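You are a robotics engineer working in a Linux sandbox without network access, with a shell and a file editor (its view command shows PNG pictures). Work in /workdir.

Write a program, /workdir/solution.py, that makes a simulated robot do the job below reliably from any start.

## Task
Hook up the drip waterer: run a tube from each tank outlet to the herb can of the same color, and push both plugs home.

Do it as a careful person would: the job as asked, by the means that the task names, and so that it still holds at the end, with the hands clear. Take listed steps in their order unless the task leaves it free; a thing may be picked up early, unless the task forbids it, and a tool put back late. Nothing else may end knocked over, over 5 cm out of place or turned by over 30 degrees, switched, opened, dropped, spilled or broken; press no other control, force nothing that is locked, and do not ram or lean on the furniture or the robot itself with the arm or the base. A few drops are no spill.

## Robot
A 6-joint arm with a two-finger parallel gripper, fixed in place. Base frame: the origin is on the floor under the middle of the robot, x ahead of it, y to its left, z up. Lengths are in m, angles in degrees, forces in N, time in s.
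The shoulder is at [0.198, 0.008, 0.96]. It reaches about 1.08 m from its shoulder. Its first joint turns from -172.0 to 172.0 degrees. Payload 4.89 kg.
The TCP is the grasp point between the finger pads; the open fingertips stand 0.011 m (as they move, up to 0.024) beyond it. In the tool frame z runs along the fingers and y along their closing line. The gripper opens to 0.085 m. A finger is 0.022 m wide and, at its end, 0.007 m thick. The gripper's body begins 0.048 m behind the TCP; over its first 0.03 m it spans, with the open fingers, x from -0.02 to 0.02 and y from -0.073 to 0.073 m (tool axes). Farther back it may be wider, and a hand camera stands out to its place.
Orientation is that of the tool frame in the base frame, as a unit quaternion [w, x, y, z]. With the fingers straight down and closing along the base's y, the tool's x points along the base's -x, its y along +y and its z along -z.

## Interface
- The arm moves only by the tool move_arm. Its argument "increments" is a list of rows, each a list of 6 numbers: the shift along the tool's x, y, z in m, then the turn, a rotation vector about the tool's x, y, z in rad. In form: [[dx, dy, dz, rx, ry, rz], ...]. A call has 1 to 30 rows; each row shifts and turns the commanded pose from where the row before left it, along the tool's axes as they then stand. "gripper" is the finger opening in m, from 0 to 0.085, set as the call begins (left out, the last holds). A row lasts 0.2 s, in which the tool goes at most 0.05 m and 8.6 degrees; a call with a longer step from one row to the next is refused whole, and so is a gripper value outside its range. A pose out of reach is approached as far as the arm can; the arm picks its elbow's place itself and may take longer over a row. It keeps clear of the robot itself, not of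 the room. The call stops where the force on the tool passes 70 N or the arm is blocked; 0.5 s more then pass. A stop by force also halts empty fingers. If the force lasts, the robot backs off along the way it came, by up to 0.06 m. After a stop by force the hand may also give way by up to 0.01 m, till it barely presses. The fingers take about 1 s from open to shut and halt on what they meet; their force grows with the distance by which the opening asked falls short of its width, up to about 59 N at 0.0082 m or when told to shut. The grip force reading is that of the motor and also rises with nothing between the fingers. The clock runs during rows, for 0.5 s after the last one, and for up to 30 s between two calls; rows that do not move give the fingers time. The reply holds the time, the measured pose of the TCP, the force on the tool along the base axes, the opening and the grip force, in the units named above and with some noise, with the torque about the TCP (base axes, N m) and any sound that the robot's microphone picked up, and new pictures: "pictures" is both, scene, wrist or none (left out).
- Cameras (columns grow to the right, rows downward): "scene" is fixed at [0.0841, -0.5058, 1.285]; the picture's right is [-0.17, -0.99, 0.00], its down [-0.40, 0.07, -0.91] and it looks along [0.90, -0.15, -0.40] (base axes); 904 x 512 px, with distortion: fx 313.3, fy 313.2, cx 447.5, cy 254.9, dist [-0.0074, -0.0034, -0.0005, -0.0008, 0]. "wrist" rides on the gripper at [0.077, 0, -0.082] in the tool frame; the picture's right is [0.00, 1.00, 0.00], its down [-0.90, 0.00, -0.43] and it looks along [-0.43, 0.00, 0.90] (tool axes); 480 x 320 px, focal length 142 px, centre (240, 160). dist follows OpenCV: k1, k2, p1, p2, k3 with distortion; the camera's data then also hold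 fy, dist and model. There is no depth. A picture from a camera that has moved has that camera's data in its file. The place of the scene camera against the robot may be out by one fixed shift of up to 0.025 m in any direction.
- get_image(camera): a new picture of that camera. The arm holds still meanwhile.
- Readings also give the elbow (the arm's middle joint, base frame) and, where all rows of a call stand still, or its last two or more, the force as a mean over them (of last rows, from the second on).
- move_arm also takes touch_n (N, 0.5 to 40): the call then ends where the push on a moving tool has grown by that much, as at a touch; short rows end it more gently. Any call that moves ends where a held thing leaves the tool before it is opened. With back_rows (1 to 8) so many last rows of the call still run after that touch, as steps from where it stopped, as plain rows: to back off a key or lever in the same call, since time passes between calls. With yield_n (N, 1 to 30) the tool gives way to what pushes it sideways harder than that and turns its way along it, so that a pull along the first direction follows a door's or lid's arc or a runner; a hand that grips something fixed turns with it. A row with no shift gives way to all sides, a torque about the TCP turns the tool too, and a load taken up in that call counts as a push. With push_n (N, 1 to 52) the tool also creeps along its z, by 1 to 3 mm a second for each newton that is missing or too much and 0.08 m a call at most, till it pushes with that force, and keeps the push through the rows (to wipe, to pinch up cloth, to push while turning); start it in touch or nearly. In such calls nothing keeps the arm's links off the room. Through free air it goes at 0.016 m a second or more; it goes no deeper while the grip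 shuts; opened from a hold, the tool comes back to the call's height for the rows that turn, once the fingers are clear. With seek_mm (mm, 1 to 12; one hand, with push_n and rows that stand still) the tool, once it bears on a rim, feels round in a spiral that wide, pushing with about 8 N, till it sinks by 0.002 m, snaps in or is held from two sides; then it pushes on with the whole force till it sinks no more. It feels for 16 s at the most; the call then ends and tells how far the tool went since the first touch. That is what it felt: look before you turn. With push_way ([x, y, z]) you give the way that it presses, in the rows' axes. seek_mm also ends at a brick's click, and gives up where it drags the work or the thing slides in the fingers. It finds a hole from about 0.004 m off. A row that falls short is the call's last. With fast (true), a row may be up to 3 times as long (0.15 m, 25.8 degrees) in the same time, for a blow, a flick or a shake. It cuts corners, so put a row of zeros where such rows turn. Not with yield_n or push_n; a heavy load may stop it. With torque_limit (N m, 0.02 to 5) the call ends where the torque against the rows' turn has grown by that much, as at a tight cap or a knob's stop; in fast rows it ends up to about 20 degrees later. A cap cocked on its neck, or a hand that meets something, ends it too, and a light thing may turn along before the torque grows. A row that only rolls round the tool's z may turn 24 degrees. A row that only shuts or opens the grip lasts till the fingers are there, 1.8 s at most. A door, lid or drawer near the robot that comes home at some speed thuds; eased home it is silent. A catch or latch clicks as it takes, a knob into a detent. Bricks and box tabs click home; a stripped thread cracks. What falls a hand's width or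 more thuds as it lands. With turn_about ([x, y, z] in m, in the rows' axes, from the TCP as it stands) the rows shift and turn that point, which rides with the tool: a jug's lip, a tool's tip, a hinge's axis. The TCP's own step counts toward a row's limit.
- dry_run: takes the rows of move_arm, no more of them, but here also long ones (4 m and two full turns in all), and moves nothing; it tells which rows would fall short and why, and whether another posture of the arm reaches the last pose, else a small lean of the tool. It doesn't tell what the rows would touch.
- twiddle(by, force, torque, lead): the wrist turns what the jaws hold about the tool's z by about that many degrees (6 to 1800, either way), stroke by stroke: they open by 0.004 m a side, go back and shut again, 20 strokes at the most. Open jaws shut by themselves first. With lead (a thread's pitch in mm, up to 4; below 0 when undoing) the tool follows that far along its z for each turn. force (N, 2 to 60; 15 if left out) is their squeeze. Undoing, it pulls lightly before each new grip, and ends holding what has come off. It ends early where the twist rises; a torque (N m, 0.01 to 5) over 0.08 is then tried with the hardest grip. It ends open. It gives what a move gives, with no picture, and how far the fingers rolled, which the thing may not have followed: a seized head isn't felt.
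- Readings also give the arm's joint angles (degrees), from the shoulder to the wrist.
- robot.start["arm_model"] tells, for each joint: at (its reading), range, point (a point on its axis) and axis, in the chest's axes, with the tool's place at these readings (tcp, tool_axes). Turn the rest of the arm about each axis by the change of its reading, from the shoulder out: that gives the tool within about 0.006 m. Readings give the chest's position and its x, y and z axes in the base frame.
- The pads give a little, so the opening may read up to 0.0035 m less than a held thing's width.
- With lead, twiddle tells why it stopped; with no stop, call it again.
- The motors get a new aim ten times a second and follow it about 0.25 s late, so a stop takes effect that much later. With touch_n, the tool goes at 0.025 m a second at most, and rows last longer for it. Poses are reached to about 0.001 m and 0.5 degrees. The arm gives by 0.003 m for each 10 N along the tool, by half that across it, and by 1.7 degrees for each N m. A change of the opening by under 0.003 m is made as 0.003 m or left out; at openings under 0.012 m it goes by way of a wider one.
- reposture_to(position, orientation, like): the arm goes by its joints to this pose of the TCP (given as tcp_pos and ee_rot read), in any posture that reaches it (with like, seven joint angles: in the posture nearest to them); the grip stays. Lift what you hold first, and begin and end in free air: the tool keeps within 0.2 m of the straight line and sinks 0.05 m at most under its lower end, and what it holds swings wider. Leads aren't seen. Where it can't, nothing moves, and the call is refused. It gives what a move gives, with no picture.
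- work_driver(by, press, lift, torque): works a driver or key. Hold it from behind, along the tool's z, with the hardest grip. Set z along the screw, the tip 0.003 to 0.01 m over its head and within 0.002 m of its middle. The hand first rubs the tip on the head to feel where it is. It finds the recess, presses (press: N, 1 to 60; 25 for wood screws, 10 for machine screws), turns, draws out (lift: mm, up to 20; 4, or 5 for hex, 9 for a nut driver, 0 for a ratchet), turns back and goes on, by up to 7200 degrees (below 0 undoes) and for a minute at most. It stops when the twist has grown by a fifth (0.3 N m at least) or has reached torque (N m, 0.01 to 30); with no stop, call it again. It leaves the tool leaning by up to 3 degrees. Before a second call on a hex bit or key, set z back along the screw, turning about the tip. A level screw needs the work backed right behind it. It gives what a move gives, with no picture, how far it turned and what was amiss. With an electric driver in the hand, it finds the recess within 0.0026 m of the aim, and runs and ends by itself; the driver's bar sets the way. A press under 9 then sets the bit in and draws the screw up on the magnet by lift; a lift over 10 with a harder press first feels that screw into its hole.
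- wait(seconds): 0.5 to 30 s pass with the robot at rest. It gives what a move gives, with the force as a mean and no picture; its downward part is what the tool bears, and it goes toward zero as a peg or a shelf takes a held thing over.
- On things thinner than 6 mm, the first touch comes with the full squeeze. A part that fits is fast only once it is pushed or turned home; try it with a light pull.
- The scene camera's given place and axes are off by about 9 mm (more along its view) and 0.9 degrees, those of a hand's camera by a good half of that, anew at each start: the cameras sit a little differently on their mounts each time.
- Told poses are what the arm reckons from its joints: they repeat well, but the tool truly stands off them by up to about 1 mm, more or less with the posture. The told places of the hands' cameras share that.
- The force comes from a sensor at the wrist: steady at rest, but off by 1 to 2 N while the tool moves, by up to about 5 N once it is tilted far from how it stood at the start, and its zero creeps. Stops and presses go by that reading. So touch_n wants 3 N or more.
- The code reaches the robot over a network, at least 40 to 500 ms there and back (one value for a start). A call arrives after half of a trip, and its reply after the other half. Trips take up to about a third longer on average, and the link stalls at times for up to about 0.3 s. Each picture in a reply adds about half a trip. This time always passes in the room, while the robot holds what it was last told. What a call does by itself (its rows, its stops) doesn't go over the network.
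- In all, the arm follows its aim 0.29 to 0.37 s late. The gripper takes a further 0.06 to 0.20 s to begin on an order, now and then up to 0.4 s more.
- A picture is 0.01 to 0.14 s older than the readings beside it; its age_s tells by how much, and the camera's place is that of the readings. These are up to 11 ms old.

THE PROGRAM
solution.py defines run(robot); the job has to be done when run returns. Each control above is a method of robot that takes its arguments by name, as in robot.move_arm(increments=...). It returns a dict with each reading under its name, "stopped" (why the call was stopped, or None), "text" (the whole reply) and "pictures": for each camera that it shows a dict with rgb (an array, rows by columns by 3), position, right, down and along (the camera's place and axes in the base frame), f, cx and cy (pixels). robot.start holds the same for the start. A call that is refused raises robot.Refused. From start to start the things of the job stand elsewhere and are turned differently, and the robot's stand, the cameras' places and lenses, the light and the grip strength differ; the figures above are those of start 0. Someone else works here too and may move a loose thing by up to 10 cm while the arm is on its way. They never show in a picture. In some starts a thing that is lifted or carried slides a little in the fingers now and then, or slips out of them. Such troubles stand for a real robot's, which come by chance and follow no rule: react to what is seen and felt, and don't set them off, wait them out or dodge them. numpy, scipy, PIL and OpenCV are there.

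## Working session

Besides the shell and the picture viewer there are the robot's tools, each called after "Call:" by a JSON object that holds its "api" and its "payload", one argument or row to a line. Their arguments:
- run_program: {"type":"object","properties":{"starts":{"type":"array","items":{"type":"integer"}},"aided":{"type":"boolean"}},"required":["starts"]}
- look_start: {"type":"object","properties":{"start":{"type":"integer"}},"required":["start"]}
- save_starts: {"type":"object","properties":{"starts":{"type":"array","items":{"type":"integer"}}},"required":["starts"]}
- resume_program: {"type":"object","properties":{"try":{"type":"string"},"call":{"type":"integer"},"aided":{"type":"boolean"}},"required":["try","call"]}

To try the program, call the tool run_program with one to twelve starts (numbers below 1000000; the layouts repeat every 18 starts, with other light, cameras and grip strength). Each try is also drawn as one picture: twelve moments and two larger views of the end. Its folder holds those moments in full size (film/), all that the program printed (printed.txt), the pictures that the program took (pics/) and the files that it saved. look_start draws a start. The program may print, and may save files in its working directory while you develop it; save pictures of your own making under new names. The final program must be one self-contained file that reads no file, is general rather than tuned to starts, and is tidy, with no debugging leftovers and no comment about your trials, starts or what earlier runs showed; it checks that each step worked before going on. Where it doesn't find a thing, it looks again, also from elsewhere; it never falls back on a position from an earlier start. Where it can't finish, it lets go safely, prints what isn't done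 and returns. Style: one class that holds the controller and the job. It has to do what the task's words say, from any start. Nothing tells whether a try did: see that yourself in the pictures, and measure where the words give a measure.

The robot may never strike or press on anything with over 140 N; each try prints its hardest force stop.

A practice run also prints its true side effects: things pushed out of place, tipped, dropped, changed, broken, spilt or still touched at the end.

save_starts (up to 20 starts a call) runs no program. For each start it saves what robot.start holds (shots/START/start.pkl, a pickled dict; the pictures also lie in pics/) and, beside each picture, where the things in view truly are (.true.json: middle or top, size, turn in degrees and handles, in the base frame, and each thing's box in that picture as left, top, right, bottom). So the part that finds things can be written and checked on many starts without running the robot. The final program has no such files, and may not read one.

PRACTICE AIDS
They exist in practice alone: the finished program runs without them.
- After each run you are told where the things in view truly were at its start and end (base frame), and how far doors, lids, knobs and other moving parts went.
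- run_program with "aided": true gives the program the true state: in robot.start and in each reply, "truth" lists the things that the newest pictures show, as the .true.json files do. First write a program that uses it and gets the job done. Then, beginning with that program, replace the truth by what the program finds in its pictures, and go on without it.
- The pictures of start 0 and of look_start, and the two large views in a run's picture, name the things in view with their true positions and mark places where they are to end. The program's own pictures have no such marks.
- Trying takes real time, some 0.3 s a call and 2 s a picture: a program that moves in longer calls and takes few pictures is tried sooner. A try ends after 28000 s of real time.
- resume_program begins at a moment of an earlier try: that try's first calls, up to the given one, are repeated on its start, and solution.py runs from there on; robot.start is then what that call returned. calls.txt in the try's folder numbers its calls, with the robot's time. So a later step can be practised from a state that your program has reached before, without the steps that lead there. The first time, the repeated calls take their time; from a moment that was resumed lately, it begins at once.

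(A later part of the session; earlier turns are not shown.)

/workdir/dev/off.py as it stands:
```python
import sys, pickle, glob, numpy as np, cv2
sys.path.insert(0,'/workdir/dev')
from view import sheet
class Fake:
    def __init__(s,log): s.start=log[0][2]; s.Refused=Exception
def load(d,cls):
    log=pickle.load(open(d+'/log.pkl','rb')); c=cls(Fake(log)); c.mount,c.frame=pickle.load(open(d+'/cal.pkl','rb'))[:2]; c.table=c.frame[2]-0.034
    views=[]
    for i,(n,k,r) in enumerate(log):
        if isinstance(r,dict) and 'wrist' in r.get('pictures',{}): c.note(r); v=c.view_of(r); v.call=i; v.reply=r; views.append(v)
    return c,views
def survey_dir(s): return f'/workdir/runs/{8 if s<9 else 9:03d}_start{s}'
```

```bash
cd /workdir; cat dev/parts/00_head.py dev/parts/10_motion.py dev/parts/20_camera.py
```

```text
"""Hooks up the drip waterer: one tube from each herb can to the tank outlet of the same colour.

Places on the waterer are given as (ahead, right, up): from the table top under the middle of the cans' row of
sockets, as seen by someone who faces the sockets. A hand pose is (ahead, right, up, turn, tilt, roll): the middle and
heading of a plug between the fingertips, how far the hand leans back from it, and how far it is rolled about it.
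"""
from types import SimpleNamespace as Rec

import cv2
import numpy as np
from scipy import ndimage
from scipy.optimize import least_squares, linear_sum_assignment
from scipy.spatial.transform import Rotation

rad = np.radians
UP = np.array([0.0, 0.0, 1.0])
STILL = [0.0] * 6
AHEAD, RIGHT, HEIGHT, TURN, TILT, ROLL = range(6)

# The waterer. Sockets 0 to 6 are those of the cans, 7 to 13 those of the tank, each row from left to right.
SOCKETS = 7
PITCH = 0.064
RAIL_HEIGHT, RAIL_HALF = 0.034, 0.232
TANK_RISE, TANK_SETBACK = 0.124, 0.100
RING_OUTER, RING_INNER, RING_HOLE = 0.0143, 0.0078, 0.003

# The tubes and their plugs.
TUBE_LENGTH, TUBE_RADIUS = 0.345, 0.0025
PLUG_RADIUS = 0.0075
PLUG_BODY_HALF, PLUG_HALF = 0.0113, 0.022

# The hand and its ways.
FINGER_HALF, FINGER_THICKNESS, FINGER_REACH = 0.011, 0.007, 0.0235
HOVER = 0.035
AISLE = -0.15

# The map of the table top.
CELL = 0.0015
MAP_FROM, MAP_TO = np.array([-0.36, -0.5]), np.array([0.16, 0.5])


class DripWatererJob:
    def __init__(self, robot):
        self.robot = robot
        self.mount = np.zeros(6)
        self.frame = None
        self.table = None
        self.outlet_of = {}
        self.filled = set()
        self.pose = None
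        self.last_scene = None
        self.carried = None
        self.setbacks = []
        self.note(robot.start)
        self.arm = self.measure_arm(robot.start)

    # Geometry

    @staticmethod
    def heading(yaw):
        return np.array([np.cos(yaw), np.sin(yaw), 0.0])

    @staticmethod
    def unit(turn):
        return np.stack([np.cos(turn), np.sin(turn)], -1)

    @staticmethod
    def wrap(angle):
        return (angle + np.pi) % (2 * np.pi) - np.pi

    def leaning(self, yaw, tilt):
        """The tool's axes when it faces along yaw with the fingertips tilted forward."""
        z = self.heading(yaw) * np.sin(tilt) - UP * np.cos(tilt)
        y = self.heading(yaw + np.pi / 2)
        return np.column_stack([np.cross(y, z), y, z])

    def waterer_axes(self):
        return np.column_stack([self.heading(self.frame[3]), self.heading(self.frame[3] - np.pi / 2), UP])

    def spot(self, ahead, right, up):
        place = np.stack(np.broadcast_arrays(ahead, right, up - RAIL_HEIGHT), -1)
        return self.frame[:3] + place @ self.waterer_axes().T

    def local(self, points):
        return (points - self.frame[:3]) @ self.waterer_axes() + RAIL_HEIGHT * UP

    def sockets(self, frame=None):
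        x, y, z, yaw, pitch, setback, rise = self.frame if frame is None else frame
        steps = np.arange(SOCKETS) - SOCKETS // 2
        rail = np.array([x, y, z]) + steps[:, None] * pitch * self.heading(yaw - np.pi / 2)
        return np.concatenate([rail, rail + setback * self.heading(yaw) + rise * UP])

    def seat(self, socket):
        """Where the middle of a plug is when it is home in this socket."""
        return self.local(self.sockets()[socket]) - [PLUG_BODY_HALF, 0, 0]

    def tool_at(self, pose):
        """The TCP's place and the tool's axes for a hand pose. The fingers clear the table and the socket's face."""
        ahead, right, up, turn, tilt, roll = pose
        yaw = self.frame[3] - turn
        axes = self.leaning(yaw, tilt)
        tip = ((PLUG_BODY_HALF - 0.0045 - FINGER_HALF * np.cos(tilt)) * self.heading(yaw)
               + (0.0015 + FINGER_HALF * np.sin(tilt) - PLUG_RADIUS) * UP)
        rolled = Rotation.from_rotvec(roll * self.heading(yaw)).as_matrix()
        return self.spot(ahead, right, up) + rolled @ (tip - FINGER_REACH * axes[:, 2]), rolled @ axes

    @staticmethod
    def changed(pose, **values):
        pose = np.array(pose, float)
        for name, value in values.items():
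            pose[("ahead", "right", "up", "turn", "tilt", "roll").index(name)] = value
        return pose

    # Moving the arm

    def note(self, reply):
        w, x, y, z = reply["ee_rot"]
        self.pos = np.array(reply["tcp_pos"], float)
        self.axes = Rotation.from_quat([x, y, z, w]).as_matrix()
        self.force = np.array(reply.get("mean force", reply["force"]), float)
        self.gap = reply["finger_gap"]
        return reply

    @staticmethod
    def measure_arm(start):
        model = start["arm_model"]
        point, axis = np.array(model["point"]), np.array(model["axis"])

        def across(a, b):
            return np.linalg.norm(np.cross(point[b] - point[a], axis[1]))

        return Rec(base=start["chest position"] + point[0], length=across(1, 3) + across(3, 4),
                   offset=(point[5] - point[0]) @ axis[1], wrist=abs((point[6] - point[5]) @ axis[5]),
                   hand=(model["tcp"] - point[5]) @ axis[6])

    def posture(self, pos, axes):
        """The first joint's angle for this tool pose, and how much of the arm's length is left to spare."""
        wrist = pos - self.arm.hand * axes[:, 2] - self.arm.base
        pan = np.arctan2(wrist[1], wrist[0]) - np.arcsin(min(self.arm.offset / np.hypot(*wrist[:2]), 1.0))
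        normal = self.heading(pan + np.pi / 2)
        link = np.cross(axes[:, 2], normal)
        stretch = wrist - self.arm.offset * normal - self.arm.wrist * link / np.linalg.norm(link)
        return pan, self.arm.length - np.linalg.norm(stretch)

    def reachable(self, pose, spare=0.012):
        pan, left = self.posture(*self.tool_at(pose))
        return left > spare and abs(self.wrap(self.frame[3] - pan) - pose[TURN]) < rad(160)

    def within_reach(self, pose):
        inward = self.local(self.arm.base)[:2] - pose[:2]
        pose = np.array(pose, float)
        for _ in range(30):
            if self.posture(*self.tool_at(pose))[1] > 0.012:
                break
            pose[:2] += 0.01 * inward / np.linalg.norm(inward)
        return pose

    def run_rows(self, rows, pictures="none", **options):
        while True:
            part, rows = rows[:30], rows[30:]
            reply = self.note(self.robot.move_arm(increments=part, pictures="none" if rows else pictures, **options))
            if reply["stopped"] or not rows:
                return reply

    def rows_through(self, stations, step):
        rows, pos, axes = [], self.pos, self.axes
        for next_pos, next_axes in stations:
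            shift, turn = next_pos - pos, Rotation.from_matrix(axes.T @ next_axes).as_rotvec()
            count = max(1, int(np.ceil(max(np.linalg.norm(shift) / step, np.linalg.norm(turn) / rad(8.4)))))
            for i in range(count):
                facing = axes @ Rotation.from_rotvec(turn * i / count).as_matrix()
                rows.append((np.r_[facing.T @ shift, turn] / count).tolist())
            pos, axes = next_pos, next_axes
        return rows

    def move(self, pos, axes, step=0.04, rest=0, **options):
        return self.run_rows(self.rows_through([(pos, axes)], step) + [STILL] * rest, **options)

    def travel(self, *poses, step=0.03, rest=0, **options):
        """Takes the hand through these poses; after a stop, self.pose is where it got to."""
        path = [self.pose]
        for pose in poses:
            change = pose - path[-1]
            count = int(np.ceil(max(np.linalg.norm(change[:3]) / step, np.linalg.norm(change[3:]) / rad(7), 1e-6)))
            path += list(np.linspace(path[-1], pose, count + 1)[1:])
        stations = [self.tool_at(pose) for pose in path]
        reply = self.run_rows(self.rows_through(stations[1:], 0.048) + [STILL] * rest, **options)
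        self.pose = path[-1]
        if reply["stopped"]:
            nearest = np.argmin([np.linalg.norm(pos - self.pos) + 0.05 * np.linalg.norm(axes - self.axes)
                                 for pos, axes in stations])
            self.pose = path[nearest] + np.r_[(self.pos - stations[nearest][0]) @ self.waterer_axes(), 0, 0, 0]
            self.say("STOPPED", self.pose, self.force, reply["stopped"][:60])
        return reply

    def nudge(self, shift, rows=1, rest=0, **options):
        """Shifts the commanded pose by (ahead, right, up), whatever the load on the hand."""
        row = np.r_[self.axes.T @ self.waterer_axes() @ shift / rows, 0, 0, 0].tolist()
        self.pose = self.pose + np.r_[shift, 0, 0, 0]
        return self.run_rows([row] * rows + [STILL] * rest, **options)

    def set_fingers(self, opening, **options):
        return self.run_rows([STILL] * 4, gripper=opening, **options)

    # Cameras

    def view_of(self, reply, camera="wrist"):
        picture = reply["pictures"][camera]
        axes = Rotation.from_matrix(np.column_stack([picture[name] for name in ("right", "down", "along")]))
        return Rec(rgb=np.float32(picture["rgb"]), told_pos=np.array(picture["position"], float),
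                   told_axes=axes.as_matrix(), f=picture["f"], centre=np.array([picture["cx"], picture["cy"]]),
                   on_hand=camera == "wrist")

    def look_from(self, pos, axes):
        return self.view_after(self.move(pos, axes, rest=2, pictures="wrist"))

    def view_after(self, reply):
        if "wrist" not in reply.get("pictures", {}):
            reply = self.robot.get_image(camera="wrist")
        return self.view_of(reply)

    def camera(self, view, mount=None):
        if not view.on_hand:
            return view.told_pos, view.told_axes
        mount = self.mount if mount is None else mount
        return view.told_pos + view.told_axes @ mount[:3], view.told_axes @ Rotation.from_rotvec(mount[3:6]).as_matrix()

    def project(self, view, points, mount=None):
        pos, axes = self.camera(view, mount)
        local = (points - pos) @ axes
        return view.centre + view.f * local[..., :2] / np.maximum(local[..., 2:], 1e-4)

    def on_level(self, view, pixels, height):
        pos, axes = self.camera(view)
        flat = (np.asarray(pixels, float) - view.centre) / view.f
        ray = np.concatenate([flat, np.ones_like(flat[..., :1])], -1) @ axes.T
        return pos + ray * ((height - pos[2]) / np.minimum(ray[..., 2:], -1e-3))

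    def sample(self, view, points, image=None, outside=0.0):
        pixels = np.float32(np.clip(self.project(view, points), -1e4, 1e4))
        return cv2.remap(view.rgb if image is None else image, pixels[..., 0], pixels[..., 1], cv2.INTER_LINEAR,
                         borderMode=cv2.BORDER_CONSTANT, borderValue=(outside,) * 3)
```

```bash
cd /workdir; cat dev/parts/30_survey.py
```

```text
    # Finding the waterer

    @staticmethod
    def teal(rgb):
        hue, sat, val = cv2.split(cv2.cvtColor(np.float32(rgb) / 255, cv2.COLOR_RGB2HSV))
        return (hue > 155) & (hue < 192) & (sat > 0.25) & (val > 0.2)

    def teal_spots(self, view, height):
        count, _, stats, middles = cv2.connectedComponentsWithStats(np.uint8(self.teal(view.rgb)))
        spots = self.on_level(view, middles[1:], height)
        pos, _ = self.camera(view)
        area = stats[1:, cv2.CC_STAT_AREA] * np.sum((spots - pos) ** 2, 1) / view.f ** 2
        keep = (stats[1:, cv2.CC_STAT_AREA] >= 4) & (area > 5e-5) & (area < 4e-3) & (np.hypot(*spots[:, :2].T) < 1.2)
        return spots[keep]

    @staticmethod
    def densest(spots, reach=0.33):
        near = np.linalg.norm(spots[:, None] - spots[None], axis=2) < reach
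        middle = spots[near[np.argmax(near.sum(1))]].mean(0)
        return spots[np.linalg.norm(spots - middle, axis=1) < reach + 0.05]

    def plug_level(self, views, middle):
        xs = np.arange(-0.4, 0.4, 0.004)
        grid = np.stack([*np.meshgrid(xs + middle[0], xs + middle[1]), np.zeros((len(xs),) * 2)], -1)
        masks = [np.float32(self.teal(v.rgb)) for v in views]
        levels = np.arange(middle[2] - 0.15, middle[2] + 0.15, 0.002)
        scores = []
        for level in levels:
            a, b = (self.sample(v, grid + level * UP, m) for v, m in zip(views, masks))
            scores.append((a * b).sum() / np.sqrt((a * a).sum() * (b * b).sum() + 1e-9))
        return levels[np.argmax(scores)], max(scores)

    def ring_candidates(self, view, middle, yaw, height):
        side, depth = np.meshgrid(np.arange(-0.42, 0.42, 0.002), np.arange(-0.08, 0.24, 0.002))
        grid = middle * [1, 1, 0] + height * UP + depth[..., None] * self.heading(yaw) + side[..., None] * self.heading(yaw + np.pi / 2)
        best = np.zeros(side.shape, np.float32)
        for facing in yaw + rad(np.array([-24, -8, 8, 24])):
            left = self.heading(facing + np.pi / 2)
            def circle(radius, count):
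                return np.stack([self.sample(view, grid + radius * (np.cos(a) * left + np.sin(a) * UP))
                                 for a in np.arange(count) * 2 * np.pi / count])
            paint = circle(0.011, 10)
            face = np.concatenate([circle(0.0175, 10), circle(0.0045, 4)])
            contrast = np.linalg.norm(paint.mean(0) - face.mean(0), axis=-1)
            spread = np.sqrt(paint.var(0).sum(-1) + face.var(0).sum(-1))
            best = np.maximum(best, contrast / (spread + 8))
        peaks = (best == ndimage.maximum_filter(best, 11)) & (best > 0.45)
        order = np.argsort(-best[peaks])[:40]
        return grid[peaks][order], best[peaks][order]

    def fit_row(self, points, weights, yaw):
        best = (0, None, None, 0)
        steps = np.arange(SOCKETS) - SOCKETS // 2
        for a in points:
            for b in points:
                apart = np.linalg.norm(b - a)
                n = round(apart / PITCH)
                facing = np.arctan2(*(b - a)[1::-1]) + np.pi / 2
                if not 2 <= n < SOCKETS or abs(apart / n - PITCH) > 0.004 or abs(self.wrap(facing - yaw)) > rad(50):
                    continue
                for first in range(SOCKETS - n):
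                    row = a + (steps - steps[first])[:, None] * (b - a) / n
                    miss = np.linalg.norm(row[:, None] - points[None], axis=2)
                    hit = miss.min(1) < 0.007
                    score = np.minimum(weights[miss.argmin(1)], 1.0)[hit].sum()
                    if score > best[0]:
                        best = (score, row.mean(0), facing, hit.sum())
        return best

    def find_ring(self, view, guess, reach):
        cell = 0.0005
        half = int(0.0185 / cell)
        ticks = np.arange(-half - int(reach / cell), half + int(reach / cell) + 1) * cell
        right = self.heading(self.frame[3] - np.pi / 2)
        grid = guess + ticks[None, :, None] * right + ticks[:, None, None] * UP
        patch = self.sample(view, grid)
        radius = np.hypot(*np.mgrid[-half:half + 1, -half:half + 1]) * cell
        window = np.float32((radius < half * cell) & (radius > RING_HOLE + 0.001))
        window /= window.sum()
        ring = np.clip((RING_OUTER - radius) / 0.0015 + 0.5, 0, 1) * np.clip((radius - RING_INNER) / 0.0015 + 0.5, 0, 1)
        ring -= (ring * window).sum()
        ring /= np.sqrt((ring ** 2 * window).sum())
        def slide(image, kernel):
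            return cv2.filter2D(image, -1, np.float32(kernel))[half:-half, half:-half]
        match = (slide(patch, ring * window) ** 2).sum(-1)
        variance = (slide(patch ** 2, window) - slide(patch, window) ** 2).sum(-1)
        score = match / (variance + 20)
        i, j = np.unravel_index(np.argmax(score), score.shape)
        if min(i, j) == 0 or max(i, j) == len(score) - 1:
            return None
        def vertex(a, b, c):
            return 0.5 * (a - c) / (a - 2 * b + c)
        offset = np.array([vertex(*score[i, j - 1:j + 2]), vertex(*score[i - 1:i + 2, j])]) * cell
        place = grid[i + half, j + half] + offset[0] * right + offset[1] * UP
        cut = patch[i:i + 2 * half + 1, j:j + 2 * half + 1]
        return Rec(place=place, pixel=self.project(view, place), score=float(score[i, j]),
                   paint=np.median(cut[(radius > 0.009) & (radius < 0.013)], 0), face=np.median(cut[(radius > 0.016) & (window > 0)], 0))

    def rings_in(self, view, reach):
        found = {}
        size = np.array(view.rgb.shape[1::-1])
        for index, guess in enumerate(self.sockets()):
            pixel = self.project(view, guess)
            if np.all(pixel > 12) and np.all(pixel < size - 12):
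                ring = self.find_ring(view, guess, reach)
                if ring and ring.score > 0.55:
                    found[index] = ring
        return found

    def adjust(self, views, reach):
        seen = [self.rings_in(view, reach) for view in views]
        model = np.array([PITCH, TANK_SETBACK, TANK_RISE])
        def misses(x):
            places = self.sockets(x[6:])
            return np.concatenate([(self.project(view, places[list(rings)], x[:6]) - [r.pixel for r in rings.values()]).ravel()
                                   for view, rings in zip(views, seen) if rings])
        def cost(x):
            return np.r_[misses(x) / 0.3, x[:3] / 0.006, x[3:6] / 0.012, (x[10:] - model) / [0.001, 0.004, 0.004]]
        fit = least_squares(cost, np.r_[self.mount, self.frame], loss="soft_l1", x_scale=0.001)
        self.mount, self.frame = fit.x[:6], fit.x[6:]
        return seen, misses(fit.x)

    def survey(self):
        start = self.robot.start
        spots = np.concatenate([self.teal_spots(self.view_of(start, name), 0.75) for name in ("scene", "wrist")])
        middle = self.densest(spots).mean(0)
        yaw = np.arctan2(middle[1], middle[0])
        height = 1.1
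        views = [self.look_from((middle + side * self.heading(yaw + np.pi / 2)) * [1, 1, 0] + height * UP, self.leaning(yaw, 0))
                 for side in (0.08, -0.08)]
        level, agreement = self.plug_level(views, middle)
        self.table = level - PLUG_RADIUS
        spots = self.densest(np.concatenate([self.teal_spots(v, level) for v in views]))
        middle = spots.mean(0)
        across = np.linalg.svd((spots - middle)[:, :2])[2][1]
        across = across * np.sign(across @ middle[:2])
        yaw = np.arctan2(across[1], across[0])
        view = self.look_from(middle - 0.06 * self.heading(yaw) + 0.21 * UP, self.leaning(yaw, rad(30)))
        points, weights = self.ring_candidates(view, middle, yaw, self.table + RAIL_HEIGHT)
        score, centre, facing, hits = self.fit_row(points, weights, yaw)
        self.say("row", score, centre, np.degrees(facing), hits)
        self.frame = np.r_[centre, facing, PITCH, TANK_SETBACK, TANK_RISE]
        views = [view]
        for ahead, right, up, turn, tilt in [(-0.10, 0.0, 0.154, 0, 30), (-0.07, -0.14, 0.124, -25, 20), (-0.03, -0.13, 0.204, 15, 0),
                                             (-0.01, -0.10, 0.194, -10, 35), (-0.01, 0.10, 0.194, 10, 35),
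                                             (-0.03, 0.13, 0.204, -15, 0), (-0.07, 0.14, 0.124, 25, 20), (-0.05, 0.0, 0.094, 0, 5)]:
            views.append(self.look_from(self.spot(ahead, right, up), self.leaning(facing + rad(turn), rad(tilt))))
        for reach in (0.012, 0.006, 0.003):
            seen, misses = self.adjust(views, reach)
        self.say("adjust", [len(s) for s in seen], np.sqrt(np.mean(misses ** 2)), self.mount * 1e3, self.frame)
        self.table = self.frame[2] - RAIL_HEIGHT
        self.match_colours(seen)
        self.pose = np.array([AISLE, 0, 0.15, 0, rad(4), 0])
        self.move(*self.tool_at(self.pose))

    def match_colours(self, seen):
        """Pairs each can with the tank outlet whose ring is painted most like its own."""
        paint = np.array([np.median([np.log((rings[i].paint + 10) / (rings[i].face + 10)) for rings in seen if i in rings], 0)
                          for i in range(2 * SOCKETS)])
        cans, outlets = (row - row.mean(0) for row in (paint[:SOCKETS], paint[SOCKETS:]))
        unlike = np.sum((cans[:, None] / cans.std() - outlets[None] / outlets.std()) ** 2, -1)
        self.outlet_of = {int(can): SOCKETS + int(outlet) for can, outlet in zip(*linear_sum_assignment(unlike))}
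        self.say("colours", self.outlet_of, np.sort(unlike, 1)[:, :2].T)
```

```bash
cd /workdir; cat dev/parts/40_table.py dev/parts/50_plan.py
```

```text
    # Reading the table top

    def develop(self, view):
        """Adds to a view how teal and how bright each pixel is against the table, and where the hand hides it."""
        ahead, right = np.meshgrid(np.arange(-0.26, -0.02, 0.01), np.arange(-0.36, 0.37, 0.01))
        seen = self.sample(view, self.spot(ahead, right, 0)).reshape(-1, 3)
        seen = seen[seen.min(1) > max(0.6 * np.percentile(seen.min(1), 98), 20)]
        white = np.median(seen, 0) if len(seen) > 20 else np.percentile(view.rgb, 85, axis=(0, 1))
        rgb = view.rgb / np.float32(white)
        red, green, blue = np.moveaxis(cv2.GaussianBlur(rgb, (0, 0), 0.5), -1, 0)
        chroma = np.minimum(green, blue) - red - 1.2 * np.abs(green - blue)
        view.teal = np.float32(np.clip(chroma / (0.26 * np.maximum(green, 0.55)) - 0.15, 0, 1))
        view.shade = rgb.max(-1)
        view.pale = cv2.blur(rgb, (3, 3)).min(-1)
        hand = np.uint8(view.shade < 0.42)
        hand[:len(hand) // 2 + 10] = 0
        _, labels = cv2.connectedComponents(cv2.morphologyEx(hand, cv2.MORPH_OPEN, np.ones((7, 7), np.uint8)))
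        hidden = np.isin(labels, labels[-1][labels[-1] > 0])
        view.open = cv2.erode(np.float32(~hidden), np.ones((5, 5), np.uint8))
        return view

    @staticmethod
    def map_grid():
        return np.meshgrid(*(np.arange(low, high, CELL) for low, high in zip(MAP_FROM, MAP_TO)), indexing="ij")

    @staticmethod
    def read(layer, places):
        index = (np.reshape(places, (-1, 2)) - MAP_FROM) / CELL
        return ndimage.map_coordinates(layer, index.T, order=1, mode="nearest").reshape(np.shape(places)[:-1])

    def table_map(self, view, height):
        """A view laid flat on a level over the table: its thin dark lines, its teal, and how well it shows each cell."""
        ahead, right = self.map_grid()
        grid = self.spot(ahead, right, height)
        wide = np.ones((13, 13), np.uint8)
        shade = self.sample(view, grid, view.shade, outside=1.0)
        ground = cv2.GaussianBlur(cv2.morphologyEx(cv2.GaussianBlur(shade, (0, 0), 1.0), cv2.MORPH_CLOSE, wide), (0, 0), 2.0)
        dark = np.float32(np.clip((1 - shade / np.maximum(ground, 0.2)) / 0.6, 0, 1))
        visible = self.sample(view, grid, view.open) > 0.99
        pale = cv2.morphologyEx(self.sample(view, grid, view.pale), cv2.MORPH_CLOSE, np.ones((21, 21), np.uint8))
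        beyond = (cv2.erode(pale, np.ones((5, 5), np.uint8)) < 0.6) & ((ahead < -0.1) | (np.abs(right) > 0.33))
        pos, _ = self.camera(view)
        sharp = visible * ((pos[2] - self.table) / np.sum((grid - pos) ** 2, -1)) ** 3
        return Rec(dark=dark, teal=self.sample(view, grid, view.teal), unknown=beyond | ~visible, sharp=sharp, view=view)

    def find_plugs(self, views):
        """The plugs that lie on the table: a teal body with a black tip before it and a black tube behind it."""
        maps = [self.table_map(view, PLUG_RADIUS) for view in views]
        weight = sum(m.sharp for m in maps) + 1e-9
        teal = sum(m.teal * m.sharp for m in maps) / weight
        dark = sum(m.dark * m.sharp for m in maps) / weight
        ahead, right = self.map_grid()
        on_table = (ahead < -0.006) | (np.abs(right) > RAIL_HALF + 0.005)
        core = (cv2.blur(teal, (5, 5)) > 0.6) & on_table & (np.abs(right) < 0.46)
        centres = np.stack([ahead[core], right[core]], -1)
        turns = rad(np.arange(0, 360, 6))
        along, across = self.unit(turns), self.unit(turns + np.pi / 2)

        def mean(layer, lengthwise, sideways):
            return np.mean([self.read(layer, centres[:, None] + u * along + v * across)
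                            for u in lengthwise for v in sideways], 0)

        fit = (mean(teal, (-0.009, -0.003, 0.003, 0.009), (-0.005, 0, 0.005))
               + 0.35 * mean(dark, (-0.016, -0.019), (-0.002, 0.002)) + 0.25 * mean(dark, (-0.024, -0.029, -0.034), (0,))
               + 0.15 * mean(dark, (0.018,), (0,)) - 0.1 * mean(dark, (0.028, 0.033), (0,))
               - 0.15 * mean(teal, (-0.006, 0.006), (-0.012, 0.012)) - 0.3 * mean(teal, (-0.017, 0.019), (-0.004, 0.004)))
        plugs = []
        while fit.size and fit.max() > 0.85:
            i, k = np.unravel_index(np.argmax(fit), fit.shape)
            near = (np.linalg.norm(centres - centres[i], axis=1) < 0.006)[:, None] & (along @ along[k] > 0.95)
            share = np.where(near, np.maximum(fit - fit[i, k] + 0.08, 0), 0)
            way = share.sum(0) @ along
            plugs.append(Rec(at=share.sum(1) @ centres / share.sum(), turn=np.arctan2(way[1], way[0]), up=PLUG_RADIUS,
                             fit=fit[i, k]))
            for reach in (-0.005, 0, 0.005):
                offset = centres[:, None] + reach * along - centres[i]
                fit[np.hypot(np.maximum(np.abs(offset @ along[k]) - 0.006, 0), offset @ across[k]) < 0.0115] = 0
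        return plugs

    def follow(self, chart, start, way, ends):
        """Follows a tube from a plug's tail; gives the cost and the course of the best way to each other tail."""
        step = 0.004
        bends = rad(np.array([0, -4, 4, -9, 9, -15, 15, -24, 24]))
        place, course, cost = start[None], np.array([way]), np.zeros(1)
        history, best = [], {}
        for n in range(1, int((TUBE_LENGTH + 0.06) / step)):
            parent = np.repeat(np.arange(len(cost)), len(bends))
            bend = np.tile(bends, len(cost))
            course = course[parent] + bend
            place = place[parent] + step * self.unit(course)
            cost = cost[parent] + self.read(chart, place) * min(n / 4, 1) + (bend / rad(22)) ** 2
            order = np.argsort(cost)[:2500]
            cells = np.round(place[order] / CELL) @ [1e6, 1e3] + np.round(course[order] / rad(7)) % 360
            keep = order[np.sort(np.unique(cells, return_index=True)[1])[:500]]
            place, course, cost = place[keep], course[keep], cost[keep]
            history.append((place, parent[keep]))
            if n * step > TUBE_LENGTH - 0.07:
                for name, (end, inward) in ends.items():
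                    total = (cost + (np.linalg.norm(place - end, axis=1) / 0.004) ** 2
                             + (self.wrap(course - inward) / rad(25)) ** 2 + ((n * step - TUBE_LENGTH) / 0.013) ** 2)
                    i = np.argmin(total)
                    if total[i] < best.get(name, (60,))[0]:
                        best[name] = (total[i], n, i)
        routes = {}
        for name, (total, n, i) in best.items():
            course = []
            for places, parents in history[n - 1::-1]:
                course.append(places[i])
                i = parents[i]
            routes[name] = (total, np.array([start] + course[::-1]))
        return routes

    def trace_tubes(self, maps, plugs):
        """How unlikely it is that two plugs share a tube, and that tube's course, for every two plugs."""
        costs, weights = np.zeros((2, len(plugs), len(plugs)))
        courses = {}
        for m in maps:
            chart = np.minimum(2.5 * (1 - m.dark) ** 2, 2.5 - 2.0 * m.teal)
            chart[m.unknown] = 0.6
            ends, sharp = {}, []
            for i, plug in enumerate(plugs):
                tail = self.spot(*(plug.at - PLUG_HALF * self.unit(plug.turn)), plug.up)
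                seen = self.on_level(m.view, self.project(m.view, tail), self.table + TUBE_RADIUS)
                ends[i] = (self.local(seen)[:2], plug.turn)
                sharp.append(self.read(m.sharp, plug.at - 0.08 * self.unit(plug.turn)))
            for i, plug in enumerate(plugs):
                others = {j: end for j, end in ends.items() if j != i}
                found = self.follow(chart, ends[i][0], plug.turn + np.pi, others)
                for j in others:
                    weight = np.sqrt(min(sharp[i], sharp[j])) + 1e-6
                    total, course = found.get(j, (60, None))
                    costs[i, j] += weight * total
                    weights[i, j] += weight
                    if course is not None and weight / (total + 10) > courses.get((i, j), (0,))[0]:
                        courses[i, j] = (weight / (total + 10), course)
                        courses[j, i] = (weight / (total + 10), course[::-1])
        costs = costs / np.maximum(weights, 1e-9)
        return np.minimum(costs, costs.T), {pair: course for pair, (_, course) in courses.items()}

    @staticmethod
    def cheapest_pairs(costs, alone=27):
        known = {(): (0.0, [])}

        def solve(left):
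            if left not in known:
                first, rest = left[0], left[1:]
                total, pairs = solve(rest)
                options = [(total + alone, pairs)]
                for other in rest:
                    if costs[first, other] < 2 * alone:
                        total, pairs = solve(tuple(k for k in rest if k != other))
                        options.append((total + costs[first, other], pairs + [(first, other)]))
                known[left] = min(options)
            return known[left]

        return solve(tuple(range(len(costs))))

    def look_over_table(self, socket=None):
        """Finds the loose plugs and who belongs to whom; the plug in the given can's socket takes part too."""
        rights = np.array([-0.24, -0.08, 0.08, 0.24]) * (1 if self.pose[RIGHT] < 0 else -1)
        self.to_aisle(0.15)
        views = []
        for right in rights:
            pose = self.within_reach(np.array([AISLE, right, 0.15, 0, rad(4), 0]))
            views.append(self.develop(self.view_after(self.travel(pose, step=0.04, rest=2, gripper=0.085, pictures="wrist"))))
        return self.read_table(views, socket)

    def read_table(self, views, socket):
        loose = self.find_plugs(views)
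        maps = [self.table_map(view, TUBE_RADIUS) for view in views]
        sharpest = np.max([m.sharp for m in maps], 0)
        tubes = np.min([np.where(m.sharp > 0.15 * sharpest, cv2.dilate(m.dark, np.ones((2, 2))), 1) for m in maps], 0)
        plugs = list(loose)
        if socket is not None:
            plugs.append(Rec(at=self.seat(socket)[:2], turn=0.0, up=RAIL_HEIGHT, fit=2))
        costs, courses = self.trace_tubes(maps, plugs)
        for plug, row in zip(plugs, costs):
            plug.partner, plug.course, plug.doubt = None, None, 0.0
            plug.likely = [other for other, cost in zip(plugs, row) if other is not plug and cost < np.sort(row)[1] + 8]
        if socket is not None and self.carried is not None:
            for i, plug in enumerate(loose):
                for earlier in self.last_scene.loose:
                    if np.linalg.norm(earlier.at - plug.at) < 0.004 and abs(self.wrap(earlier.turn - plug.turn)) < rad(8):
                        costs[i, -1] = costs[-1, i] = costs[i, -1] + (4 if any(earlier is p for p in self.carried.likely) else 15)
        total, pairs = self.cheapest_pairs(costs)
        for i, j in pairs:
            without = costs.copy()
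            without[i, j] = without[j, i] = 99
            doubt = np.exp((total - self.cheapest_pairs(without)[0]) / 6)
            for one, other in ((i, j), (j, i)):
                plugs[one].partner, plugs[one].course, plugs[one].doubt = plugs[other], courses.get((one, other)), doubt
        scene = Rec(loose=loose, seated=plugs[-1] if socket is not None else None, tubes=tubes * (sharpest > 0), maps=maps)
        self.show(scene, costs, pairs)
        return scene

    # Room for the hand

    @staticmethod
    def hand_points(opening):
        """Points on the outside of the hand, in the tool's axes."""
        half = opening / 2
        outline = np.array([(FINGER_REACH, -0.011, 0.011, half + FINGER_THICKNESS), (-0.010, -0.011, 0.011, half + 0.014),
                            (-0.028, -0.018, 0.018, half + 0.032), (-0.060, -0.02, 0.02, 0.066), (-0.068, -0.04, 0.095, 0.05),
                            (-0.100, -0.07, 0.095, 0.045), (-0.140, -0.07, 0.06, 0.045), (-0.240, -0.05, 0.05, 0.05)])
        depths = np.r_[np.arange(FINGER_REACH, -0.07, -0.006), np.arange(-0.07, -0.24, -0.015)]
        front, back, side = (np.interp(-depths, -outline[:, 0], outline[:, k])[:, None, None] for k in (1, 2, 3))
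        x = front + (back - front) * np.linspace(0, 1, 4)[:, None]
        y = side * np.linspace(-1, 1, 5)
        return np.stack(np.broadcast_arrays(x, y, depths[:, None, None]), -1).reshape(-1, 3)

    def clearance(self, pose, opening):
        """How far the hand stays from the waterer and from the plugs that are home."""
        pos, axes = self.tool_at(pose)
        points = self.local(pos + self.hand_points(opening) @ axes.T)[:, None]
        boxes = [((0, -RAIL_HALF, 0), (0.1, RAIL_HALF, 0.056)), ((0.012, -0.225, 0), (0.1, 0.225, 0.125)),
                 ((TANK_SETBACK, -0.24, 0), (0.22, 0.24, 0.2))]
        boxes += [(self.seat(socket) - [0.03, 0.008, 0.008], self.seat(socket) + [0.01, 0.008, 0.008]) for socket in self.filled]
        low, high = np.moveaxis(np.array(boxes, float), 1, 0)
        return np.linalg.norm(np.maximum(np.maximum(low - points, points - high), 0), axis=-1).min()

    def footprint(self, at, turn, inner, outer, lengthwise):
        across = np.linspace(inner, outer, 5)
        return (at + np.linspace(*lengthwise, 9)[:, None, None] * self.unit(turn)
                + np.r_[-across, across][:, None] * self.unit(turn + np.pi / 2)).reshape(-1, 2)

    def from_plugs(self, points, plugs):
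        """How far the nearest of these points is from the skin of these plugs."""
        least = 1.0
        for plug in plugs:
            along, across = (np.abs((points - plug.at) @ self.unit(plug.turn + angle)) for angle in (0, np.pi / 2))
            for half, radius in ((PLUG_BODY_HALF + 0.001, PLUG_RADIUS), (PLUG_HALF, 0.0035)):
                outside = np.stack([along - half, across - radius])
                least = min(least, (np.linalg.norm(np.maximum(outside, 0), axis=0) + np.minimum(outside.max(0), 0)).min())
        return least

    def finger_room(self, scene, plug):
        """The opening with which the fingers best come down beside a plug, and the risk that they meet something."""
        others = [other for other in scene.loose if other is not plug]
        options = []
        for opening in (0.030, 0.026, 0.022):
            ground = self.footprint(plug.at, plug.turn, 0.0105, opening / 2 + FINGER_THICKNESS, (-0.017, 0.008))
            room = self.from_plugs(ground, others)
            covered = np.mean(self.read(scene.tubes, ground) > 0.55)
            risk = (0.030 - opening) * 60 + np.clip(0.003 - room, 0, None) * 700 + covered * 25
            options.append((risk, opening))
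        return min(options)

    def socket_pose(self, socket, tilt, spare=0.015):
        """The hand's pose with a plug home in this socket, rolled as little as the arm's reach allows."""
        for roll in rad(np.array([0, -8, 8, -16, 16, -24, 24])):
            pose = np.r_[self.seat(socket), 0, tilt, roll]
            if self.reachable(pose, spare):
                return pose
        return None

    def plan_grip(self, scene, plug, socket=None):
        """The least risky way to take a plug off the table so that the hand can bring it to the socket."""
        risk, opening = self.finger_room(scene, plug)
        risk += 2.5 * sum(np.linalg.norm(plug.at - at) < 0.012 for at in self.setbacks)
        best = None
        for tilt in rad(np.array([18, 12, 24, 30, 35])):
            end = None if socket is None else self.socket_pose(socket, tilt)
            if socket is not None and end is None:
                continue
            for roll in rad(np.array([0, -6, 6])):
                pose = np.r_[plug.at, PLUG_RADIUS, plug.turn, tilt, roll]
                if not self.reachable(pose):
                    continue
                room = self.clearance(pose, opening)
                cost = (risk + abs(tilt - rad(18)) * 3 + abs(roll) * 6 + max(0.012 - room, 0) * 100
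                        + (0 if end is None else abs(end[ROLL]) * 2))
                if room > 0.004 and (best is None or cost < best.risk):
                    best = Rec(plug=plug, pose=pose, opening=opening, risk=cost)
                if room > 0.004:
                    break
        return best

    def plan_first_plug(self, scene):
        """The can to serve next and the plug for it. The row fills from the middle outward, each tube's other plug
        trailing on the free side."""
        done = sorted(socket for socket in self.filled if socket < SOCKETS)
        sockets = [s for s in range(SOCKETS) if s not in done and (not done or s + 1 in done or s - 1 in done)]
        options = []
        for socket in sockets:
            target = self.seat(socket)[RIGHT]
            side = np.sign(socket - np.mean(done)) if done else 0
            for plug in scene.loose:
                other = plug.partner or plug
                lag = np.clip(other.at[RIGHT] - target, -0.15, 0.15)
                crowding = max(0.085 - (lag * side if done else abs(lag)), 0)
                middle = (plug.at[RIGHT] + other.at[RIGHT]) / 2
                rest = [p for p in scene.loose if p is not plug and p is not other]
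                on_left = sum(p.at[RIGHT] < middle for p in rest) / 2
                unfair = abs(on_left - sum(s < socket and s not in done for s in range(SOCKETS)))
                covered = sum(abs(p.at[RIGHT] - target) < 0.05 and p.at[AHEAD] > -0.06 for p in rest)
                cost = (crowding * 40 + unfair * 1.0 + covered * 0.8 + abs(plug.at[RIGHT] - target) * 4 + plug.doubt
                        + (plug.partner is None) * 1.0 + ((other.at[RIGHT] - plug.at[RIGHT]) * (side or np.sign(lag)) < 0) * 1.0
                        + (0 if done else (socket - SOCKETS // 2) ** 2 * 0.6))
                options.append((cost, socket, plug))
        best = None
        for cost, socket, plug in sorted(options, key=lambda option: option[0]):
            if best is not None and cost > best[0]:
                break
            grip = self.plan_grip(scene, plug, socket)
            if grip is not None and grip.risk < 4 and (best is None or cost + grip.risk < best[0]):
                best = (cost + grip.risk, socket, grip)
        return best

    def free_place(self, scene, plug, wish):
        """A place near the wished one where a plug would lie clear of the others and could be taken again."""
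        others = [other for other in scene.loose if other is not plug]
        options = []
        for shift in np.mgrid[-0.04:0.041:0.02, -0.06:0.061:0.015].reshape(2, -1).T:
            at = np.clip(wish + shift, [-0.2, -0.34], [-0.08, 0.34])
            ground = self.footprint(at, 0.0, 0.0, 0.028, (-0.025, 0.025))
            cost = (np.linalg.norm(at - wish) * 20 + max(0.012 - self.from_plugs(ground, others), 0) * 200
                    + np.mean(self.read(scene.tubes, ground) > 0.55) * 8)
            options.append((cost + 10 * (not self.reachable(np.r_[at, PLUG_RADIUS, 0, rad(18), 0], 0.03)), tuple(at)))
        return np.array(min(options)[1])

    def plan_drag(self, scene, plug):
        """Where to take a tube, as near behind its plug as there is room for the fingers."""
        course = plug.course
        if course is None:
            course = plug.at - np.arange(PLUG_HALF, 0.07, 0.004)[:, None] * self.unit(plug.turn)
        options = []
        for n in range(5, min(len(course) - 3, 50)):
            way = course[n - 3] - course[n + 3]
            for turn in self.wrap(np.arctan2(way[1], way[0]) + np.array([0, np.pi])):
                pose = np.r_[course[n], PLUG_RADIUS - 0.0005, turn, rad(4), 0]
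                ground = self.footprint(course[n], turn, 0.0055, 0.008 + FINGER_THICKNESS, (-0.015, 0.008))
                if self.reachable(pose) and self.clearance(pose, 0.016) > 0.006:
                    cost = (n * 0.08 + abs(turn) * 0.5 + np.mean(self.read(scene.tubes, ground) > 0.55) * 12
                            + max(0.004 - self.from_plugs(ground, scene.loose), 0) * 800
                            + 3 * (1 - self.read(scene.tubes, course[n - 1:n + 2]).mean())
                            + 2.5 * sum(np.linalg.norm(course[n] - at) < 0.012 for at in self.setbacks))
                    options.append((cost, n, pose))
        return min(options, key=lambda option: option[0]) if options else None
```

```bash
cd /workdir; cat dev/parts/60_act.py dev/parts/70_job.py
```

```text
    # Handling plugs and tubes

    def to_aisle(self, up=None):
        """Backs the hand out level from among the tubes, then brings it to this height."""
        back = self.changed(self.pose, ahead=min(self.pose[AHEAD], AISLE))
        if self.pose[HEIGHT] > 0.19:
            up = max(up or 0, 0.15)
        self.travel(back, self.changed(back, up=up or back[HEIGHT]))

    def hover_over(self, pose, opening):
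        over = self.changed(pose, up=pose[HEIGHT] + HOVER)
        gate = self.within_reach(self.changed(over, ahead=min(over[AHEAD], AISLE)))
        reply = self.travel(self.changed(gate, up=self.pose[HEIGHT]), gate, over, rest=2, gripper=opening, pictures="wrist")
        return None if reply["stopped"] else self.develop(self.view_after(reply))

    def lower_to(self, pose):
        self.travel(self.changed(pose, up=pose[HEIGHT] + 0.018))
        self.travel(pose, step=0.005, touch_n=7, rest=1)
        return self.pose[HEIGHT] < pose[HEIGHT] + 0.0025

    def let_go(self, opening=0.026):
        self.set_fingers(opening)
        self.travel(self.changed(self.pose, up=self.pose[HEIGHT] + HOVER), step=0.015)

    def pick(self, grip):
        plug, pose = grip.plug, grip.pose
        self.say("pick", plug.at, np.degrees(pose[3:]), grip.opening, grip.risk)
        view = self.hover_over(pose, grip.opening)
        if view is None:
            self.setbacks.append(plug.at)
            return False
        again = [p for p in self.find_plugs([view]) if np.linalg.norm(p.at - plug.at) < 0.009]
        self.say(" again", [(p.at - plug.at, np.degrees(self.wrap(p.turn - plug.turn)), p.fit) for p in again])
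        if not again:
            self.setbacks.append(plug.at)
            return False
        if self.lower_to(pose):
            self.set_fingers(0.0, pictures="wrist")
            self.say(" gap", self.gap, self.force)
            if 0.012 < self.gap < 0.017:
                self.travel(self.changed(pose, up=RAIL_HEIGHT + 0.004), step=0.012, rest=1, pictures="wrist")
                if self.gap > 0.011:
                    return True
        self.setbacks.append(plug.at)
        self.let_go(grip.opening)
        return False

    def tubes_stand_between(self, right, other):
        spans = [sorted(self.seat(s)[RIGHT] for s in (can, outlet)) for can, outlet in self.outlet_of.items() if can in self.filled]
        return any(low - 0.06 < max(right, other) and high + 0.06 > min(right, other) for low, high in spans)

    def carry_to(self, socket):
        """Brings the plug in the hand before the socket."""
        home = self.socket_pose(socket, self.pose[TILT])
        before = self.changed(home, ahead=home[AHEAD] - 0.02)
        crowded = self.tubes_stand_between(self.pose[RIGHT], home[RIGHT])
        back = self.changed(self.pose, ahead=min(self.pose[AHEAD], AISLE + 0.015 if crowded else -0.06))
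        if socket < SOCKETS:
            way = [back, self.changed(home, ahead=back[AHEAD], up=back[HEIGHT])]
        else:
            can = next(self.seat(can) for can, outlet in self.outlet_of.items() if outlet == socket)
            right = can[RIGHT] + np.clip(back[RIGHT] - can[RIGHT], -0.07, 0.07)
            way = [back, self.changed(home, ahead=-0.11, right=right, up=0.12, roll=0),
                   self.changed(home, ahead=-0.06, right=right, up=0.19, roll=0),
                   self.changed(home, ahead=0.03, up=0.195), self.changed(before, up=0.18)]
        reply = self.travel(*map(self.within_reach, way), before, step=0.025, rest=1)
        if not reply["stopped"]:
            reply = self.travel(before, rest=2, pictures="wrist")
        self.say(" before", socket, self.gap, self.force, (self.pos - self.tool_at(before)[0]) * 1e3)
        return not reply["stopped"] and self.gap > 0.011

    def press_home(self, socket):
        """Pushes the plug in, a little harder each time, till it snaps."""
        home = self.changed(self.pose, ahead=self.seat(socket)[AHEAD])
        home_pos, _ = self.tool_at(home)
        way = self.heading(self.frame[3])
        idle = self.force
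        reply = self.nudge([home[AHEAD] + 0.005 - self.pose[AHEAD], 0, 0], rows=6, rest=2)
        while True:
            push, depth = (idle - self.force) @ way, (self.pos - home_pos) @ way
            snapped = "snap" in (reply.get("heard") or "")
            self.say("  push", push, depth * 1e3, (self.force - idle) @ self.waterer_axes(), reply.get("heard"), self.gap)
            if snapped or reply["stopped"] or push > 50 or depth > 0.008:
                break
            reply = self.nudge([0.004, 0, 0], rows=2, rest=2)
        self.nudge([home[AHEAD] + depth - self.pose[AHEAD], 0, 0], rows=3, rest=1)
        return snapped

    def plug_in(self, grip, socket):
        if not self.pick(grip):
            return False
        if self.carry_to(socket) and self.press_home(socket):
            self.filled.add(socket)
            self.let_go(0.025)
            return True
        self.say("FAILED to plug in", socket)
        if self.gap > 0.011:
            self.nudge([-0.03, 0, 0], rows=4)
            self.lay_down(self.free_place(self.last_scene, grip.plug, grip.plug.at))
        return False

    def lay_down(self, at):
        self.to_aisle()
        pose = np.r_[at, PLUG_RADIUS + 0.001, 0, self.pose[TILT], 0]
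        over = self.changed(pose, up=RAIL_HEIGHT + 0.004)
        self.travel(self.changed(over, ahead=self.pose[AHEAD]), over)
        self.lower_to(pose)
        self.let_go()

    def drag_clear(self, scene, plug, side):
        """Moves a plug that the fingers can't get at, by its tube."""
        plan = self.plan_drag(scene, plug)
        self.say("drag", plug.at, side, plan)
        if plan is None:
            return False
        _, n, pose = plan
        place = self.free_place(scene, plug, plug.at + [-0.05, side * 0.05])
        if self.hover_over(pose, 0.016) is None or not self.lower_to(pose):
            self.setbacks.append(pose[:2])
            self.let_go(0.016)
            return True
        self.set_fingers(0.0, pictures="wrist")
        self.say(" gap", self.gap, place)
        lifted = self.changed(pose, up=pose[HEIGHT] + 0.008)
        back = self.changed(lifted, ahead=max(pose[AHEAD] + place[AHEAD] - plug.at[AHEAD], -0.26))
        aside = self.within_reach(self.changed(back, right=pose[RIGHT] + place[RIGHT] - plug.at[RIGHT]))
        self.travel(lifted, back, aside, self.changed(aside, up=pose[HEIGHT] + 0.002), step=0.015, pictures="wrist")
        self.let_go(0.016)
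        return True

    # The job

    def free_side(self, right):
        done = [self.seat(socket)[RIGHT] for socket in self.filled if socket < SOCKETS]
        return 1 if right > np.mean(done or [0]) else -1

    def start_tube(self):
        self.last_scene = scene = self.look_over_table()
        plan = self.plan_first_plug(scene)
        if plan is None:
            plug = min(scene.loose, key=lambda plug: abs(plug.at[RIGHT]))
            self.drag_clear(scene, plug, self.free_side(plug.at[RIGHT]))
            return
        cost, socket, grip = plan
        self.say("START", socket, cost)
        self.carried = grip.plug
        self.plug_in(grip, socket)

    def finish_tube(self, can):
        self.last_scene = scene = self.look_over_table(can)
        self.carried = None
        plug = scene.seated.partner
        self.say("FINISH", can, plug and plug.at, plug and plug.doubt)
        if plug is None:
            raise RuntimeError("no partner")
        grip = self.plan_grip(scene, plug, self.outlet_of[can])
        if grip is None or grip.risk > 4:
            self.say(" risk", grip and grip.risk)
            self.drag_clear(scene, plug, self.free_side(self.seat(can)[RIGHT]))
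        else:
            self.plug_in(grip, self.outlet_of[can])

    def work(self):
        self.survey()
        for _ in range(30):
            if len(self.filled) == 2 * SOCKETS:
                break
            half_done = [can for can, outlet in self.outlet_of.items() if can in self.filled and outlet not in self.filled]
            if half_done:
                self.finish_tube(half_done[0])
            else:
                self.start_tube()
        self.look_over_table()
        print("filled", sorted(self.filled))
```

View /workdir/start0/pics/000_scene.png

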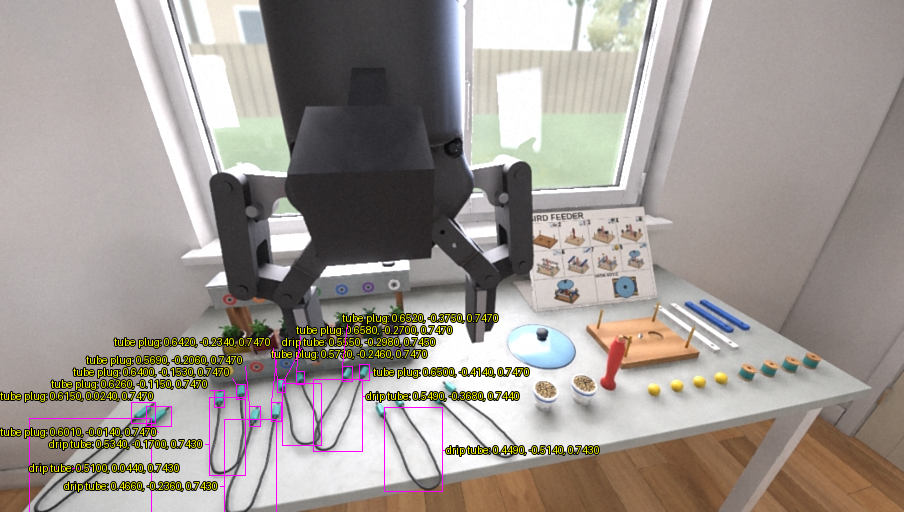

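```bash
cd /workdir; ls runs/; ls runs/011_start1 | head -50; cat tmp/inhand.py; cat dev/view.py
```

```text
002_start1
003_start11
005_start11
005_start14
006_start11
007_start11
008_start0
008_start1
008_start2
008_start3
008_start4
008_start5
008_start6
008_start7
008_start8
009_start10
009_start11
009_start12
009_start13
009_start14
009_start15
009_start16
009_start17
009_start9
010_start10
010_start11
010_start13
010_start3
010_start6
010_start9
011_start0
011_start1
011_start12
011_start14
011_start15
011_start16
011_start17
011_start2
011_start4
011_start5
011_start7
011_start8
cal.pkl
calls.txt
film
film.png
log.pkl
map_017.png
map_034.png
map_050.png
map_067.png
map_086.png
map_103.png
map_119.png
map_136.png
map_153.png
map_170.png
map_180.png
map_197.png
map_209.png
map_219.png
map_229.png
map_239.png
map_249.png
map_259.png
map_269.png
map_279.png
map_289.png
map_299.png
map_309.png
map_319.png
map_329.png
map_339.png
map_349.png
map_359.png
map_369.png
map_379.png
map_389.png
out.txt
pics
printed.txt
solution.py
import sys,glob,re,pickle; sys.path.insert(0,'/workdir/dev')
from off import *
from job import *
np.set_printoptions(precision=1,suppress=True,linewidth=200)
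out=[]
for d in sorted(glob.glob('/workdir/runs/01[01]_start*')):
    c,V=load(d,DripWatererJob); byc={v.call:v for v in V}
    L=open(d+'/out.txt').read().split('\n')
    ev=[]
    for i,l in enumerate(L):
        m=re.match(r'\[(\d+)\]  gap 0.01',l)
        if m and ' pick ' in L[i-2]: g=int(m[1])
        m=re.match(r'\[(\d+)\]  before (\d+)',l)
        if m:
            ok=False;F=0
            for k in L[i+1:]:
                if 'push' not in k: break
                ok|='snap' in k; F=float(k.split()[2])
            rec=dict(d=d,sock=int(m[2]),ok=ok,F=F,views=[])
            for call in (g,g+1,int(m[1])):
                v=byc.get(call)
                if v is None: continue
                c.note(v.reply); T=[t for t in v.reply.get('truth',[]) if t['name']=='tube plug']
                t=min(T,key=lambda t:np.linalg.norm(t['centre']-c.pos)) if T else None
                if t is not None and np.linalg.norm(t['centre']-c.pos)>0.04: t=None
                c.develop(v); rec['views'].append(dict(call=call,rgb=np.uint8(v.rgb),teal=v.teal,pos=c.pos,axes=c.axes,cam=c.camera(v),f=v.f,centre=v.centre,truth=t,gap=c.gap,frame=c.frame))
            out.append(rec)
pickle.dump(out,open('/workdir/tmp/inhand.pkl','wb'))
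print(len(out),sum(r['ok'] for r in out),'snapF',np.percentile([r['F'] for r in out if r['ok']],[0,25,50,75,95,100]))
def off(v):
    t=v['truth']
    if t is None: return None
    e=(np.array(t['centre'])-v['pos']); h=-v['axes'][:,0]*[1,1,0]; h/=np.linalg.norm(h)
    return np.r_[e@h*1e3,e[2]*1e3,t.get('tilt',90)]
A=np.array([off(r['views'][-1]) for r in out if r['ok'] and off(r['views'][-1]) is not None]); print(len(A),np.percentile(A,[0,5,50,95,100],axis=0))
for r in out:
    o=[off(v) for v in r['views']]
    if not r['ok'] or (o[0] is not None and o[-1] is not None and np.abs(o[0]-o[-1])[:2].max()>2): print(r['d'][-7:],r['sock'],r['ok'],[v['call'] for v in r['views']],*o,[v['gap'] for v in r['views']])
import sys, glob, cv2, numpy as np
def sheet(ims,out,cols=3,scale=1.0,labels=None):
    o=[]
    for i,im in enumerate(ims):
        if isinstance(im,str): l=im.split('/')[-1][:-4]; im=cv2.imread(im)
        else: l=str(i)
        if labels: l=labels[i]
        im=cv2.resize(im,None,fx=scale,fy=scale,interpolation=cv2.INTER_CUBIC if scale>1 else cv2.INTER_AREA)
        cv2.putText(im,l,(4,14),0,0.5,(0,255,255),1); o.append(im)
    h=max(i.shape[0] for i in o); w=max(i.shape[1] for i in o)
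    rows=(len(o)+cols-1)//cols; S=np.zeros((rows*h,cols*w,3),np.uint8)
    for i,im in enumerate(o): S[i//cols*h:i//cols*h+im.shape[0],i%cols*w:i%cols*w+im.shape[1]]=im
    cv2.imwrite(out,S)
if __name__=='__main__':
    sheet(sys.argv[3:],'/workdir/tmp/v.png',int(sys.argv[1]),float(sys.argv[2]))
```

```bash
cd /workdir; f=""; for s in 0 1 2 3 4 5 6 7 8; do d=$(ls -d runs/01[01]_start$s); f="$f $d/map_017.png"; done; python3 dev/view.py 3 1.0 $f; cp tmp/v.png tmp/va.png; f=""; for s in 9 10 11 12 13 14 15 16 17; do d=$(ls -d runs/01[01]_start$s); f="$f $d/map_017.png"; done; python3 dev/view.py 3 1.0 $f; cp tmp/v.png tmp/vb.png
```

```text
(no output)
```

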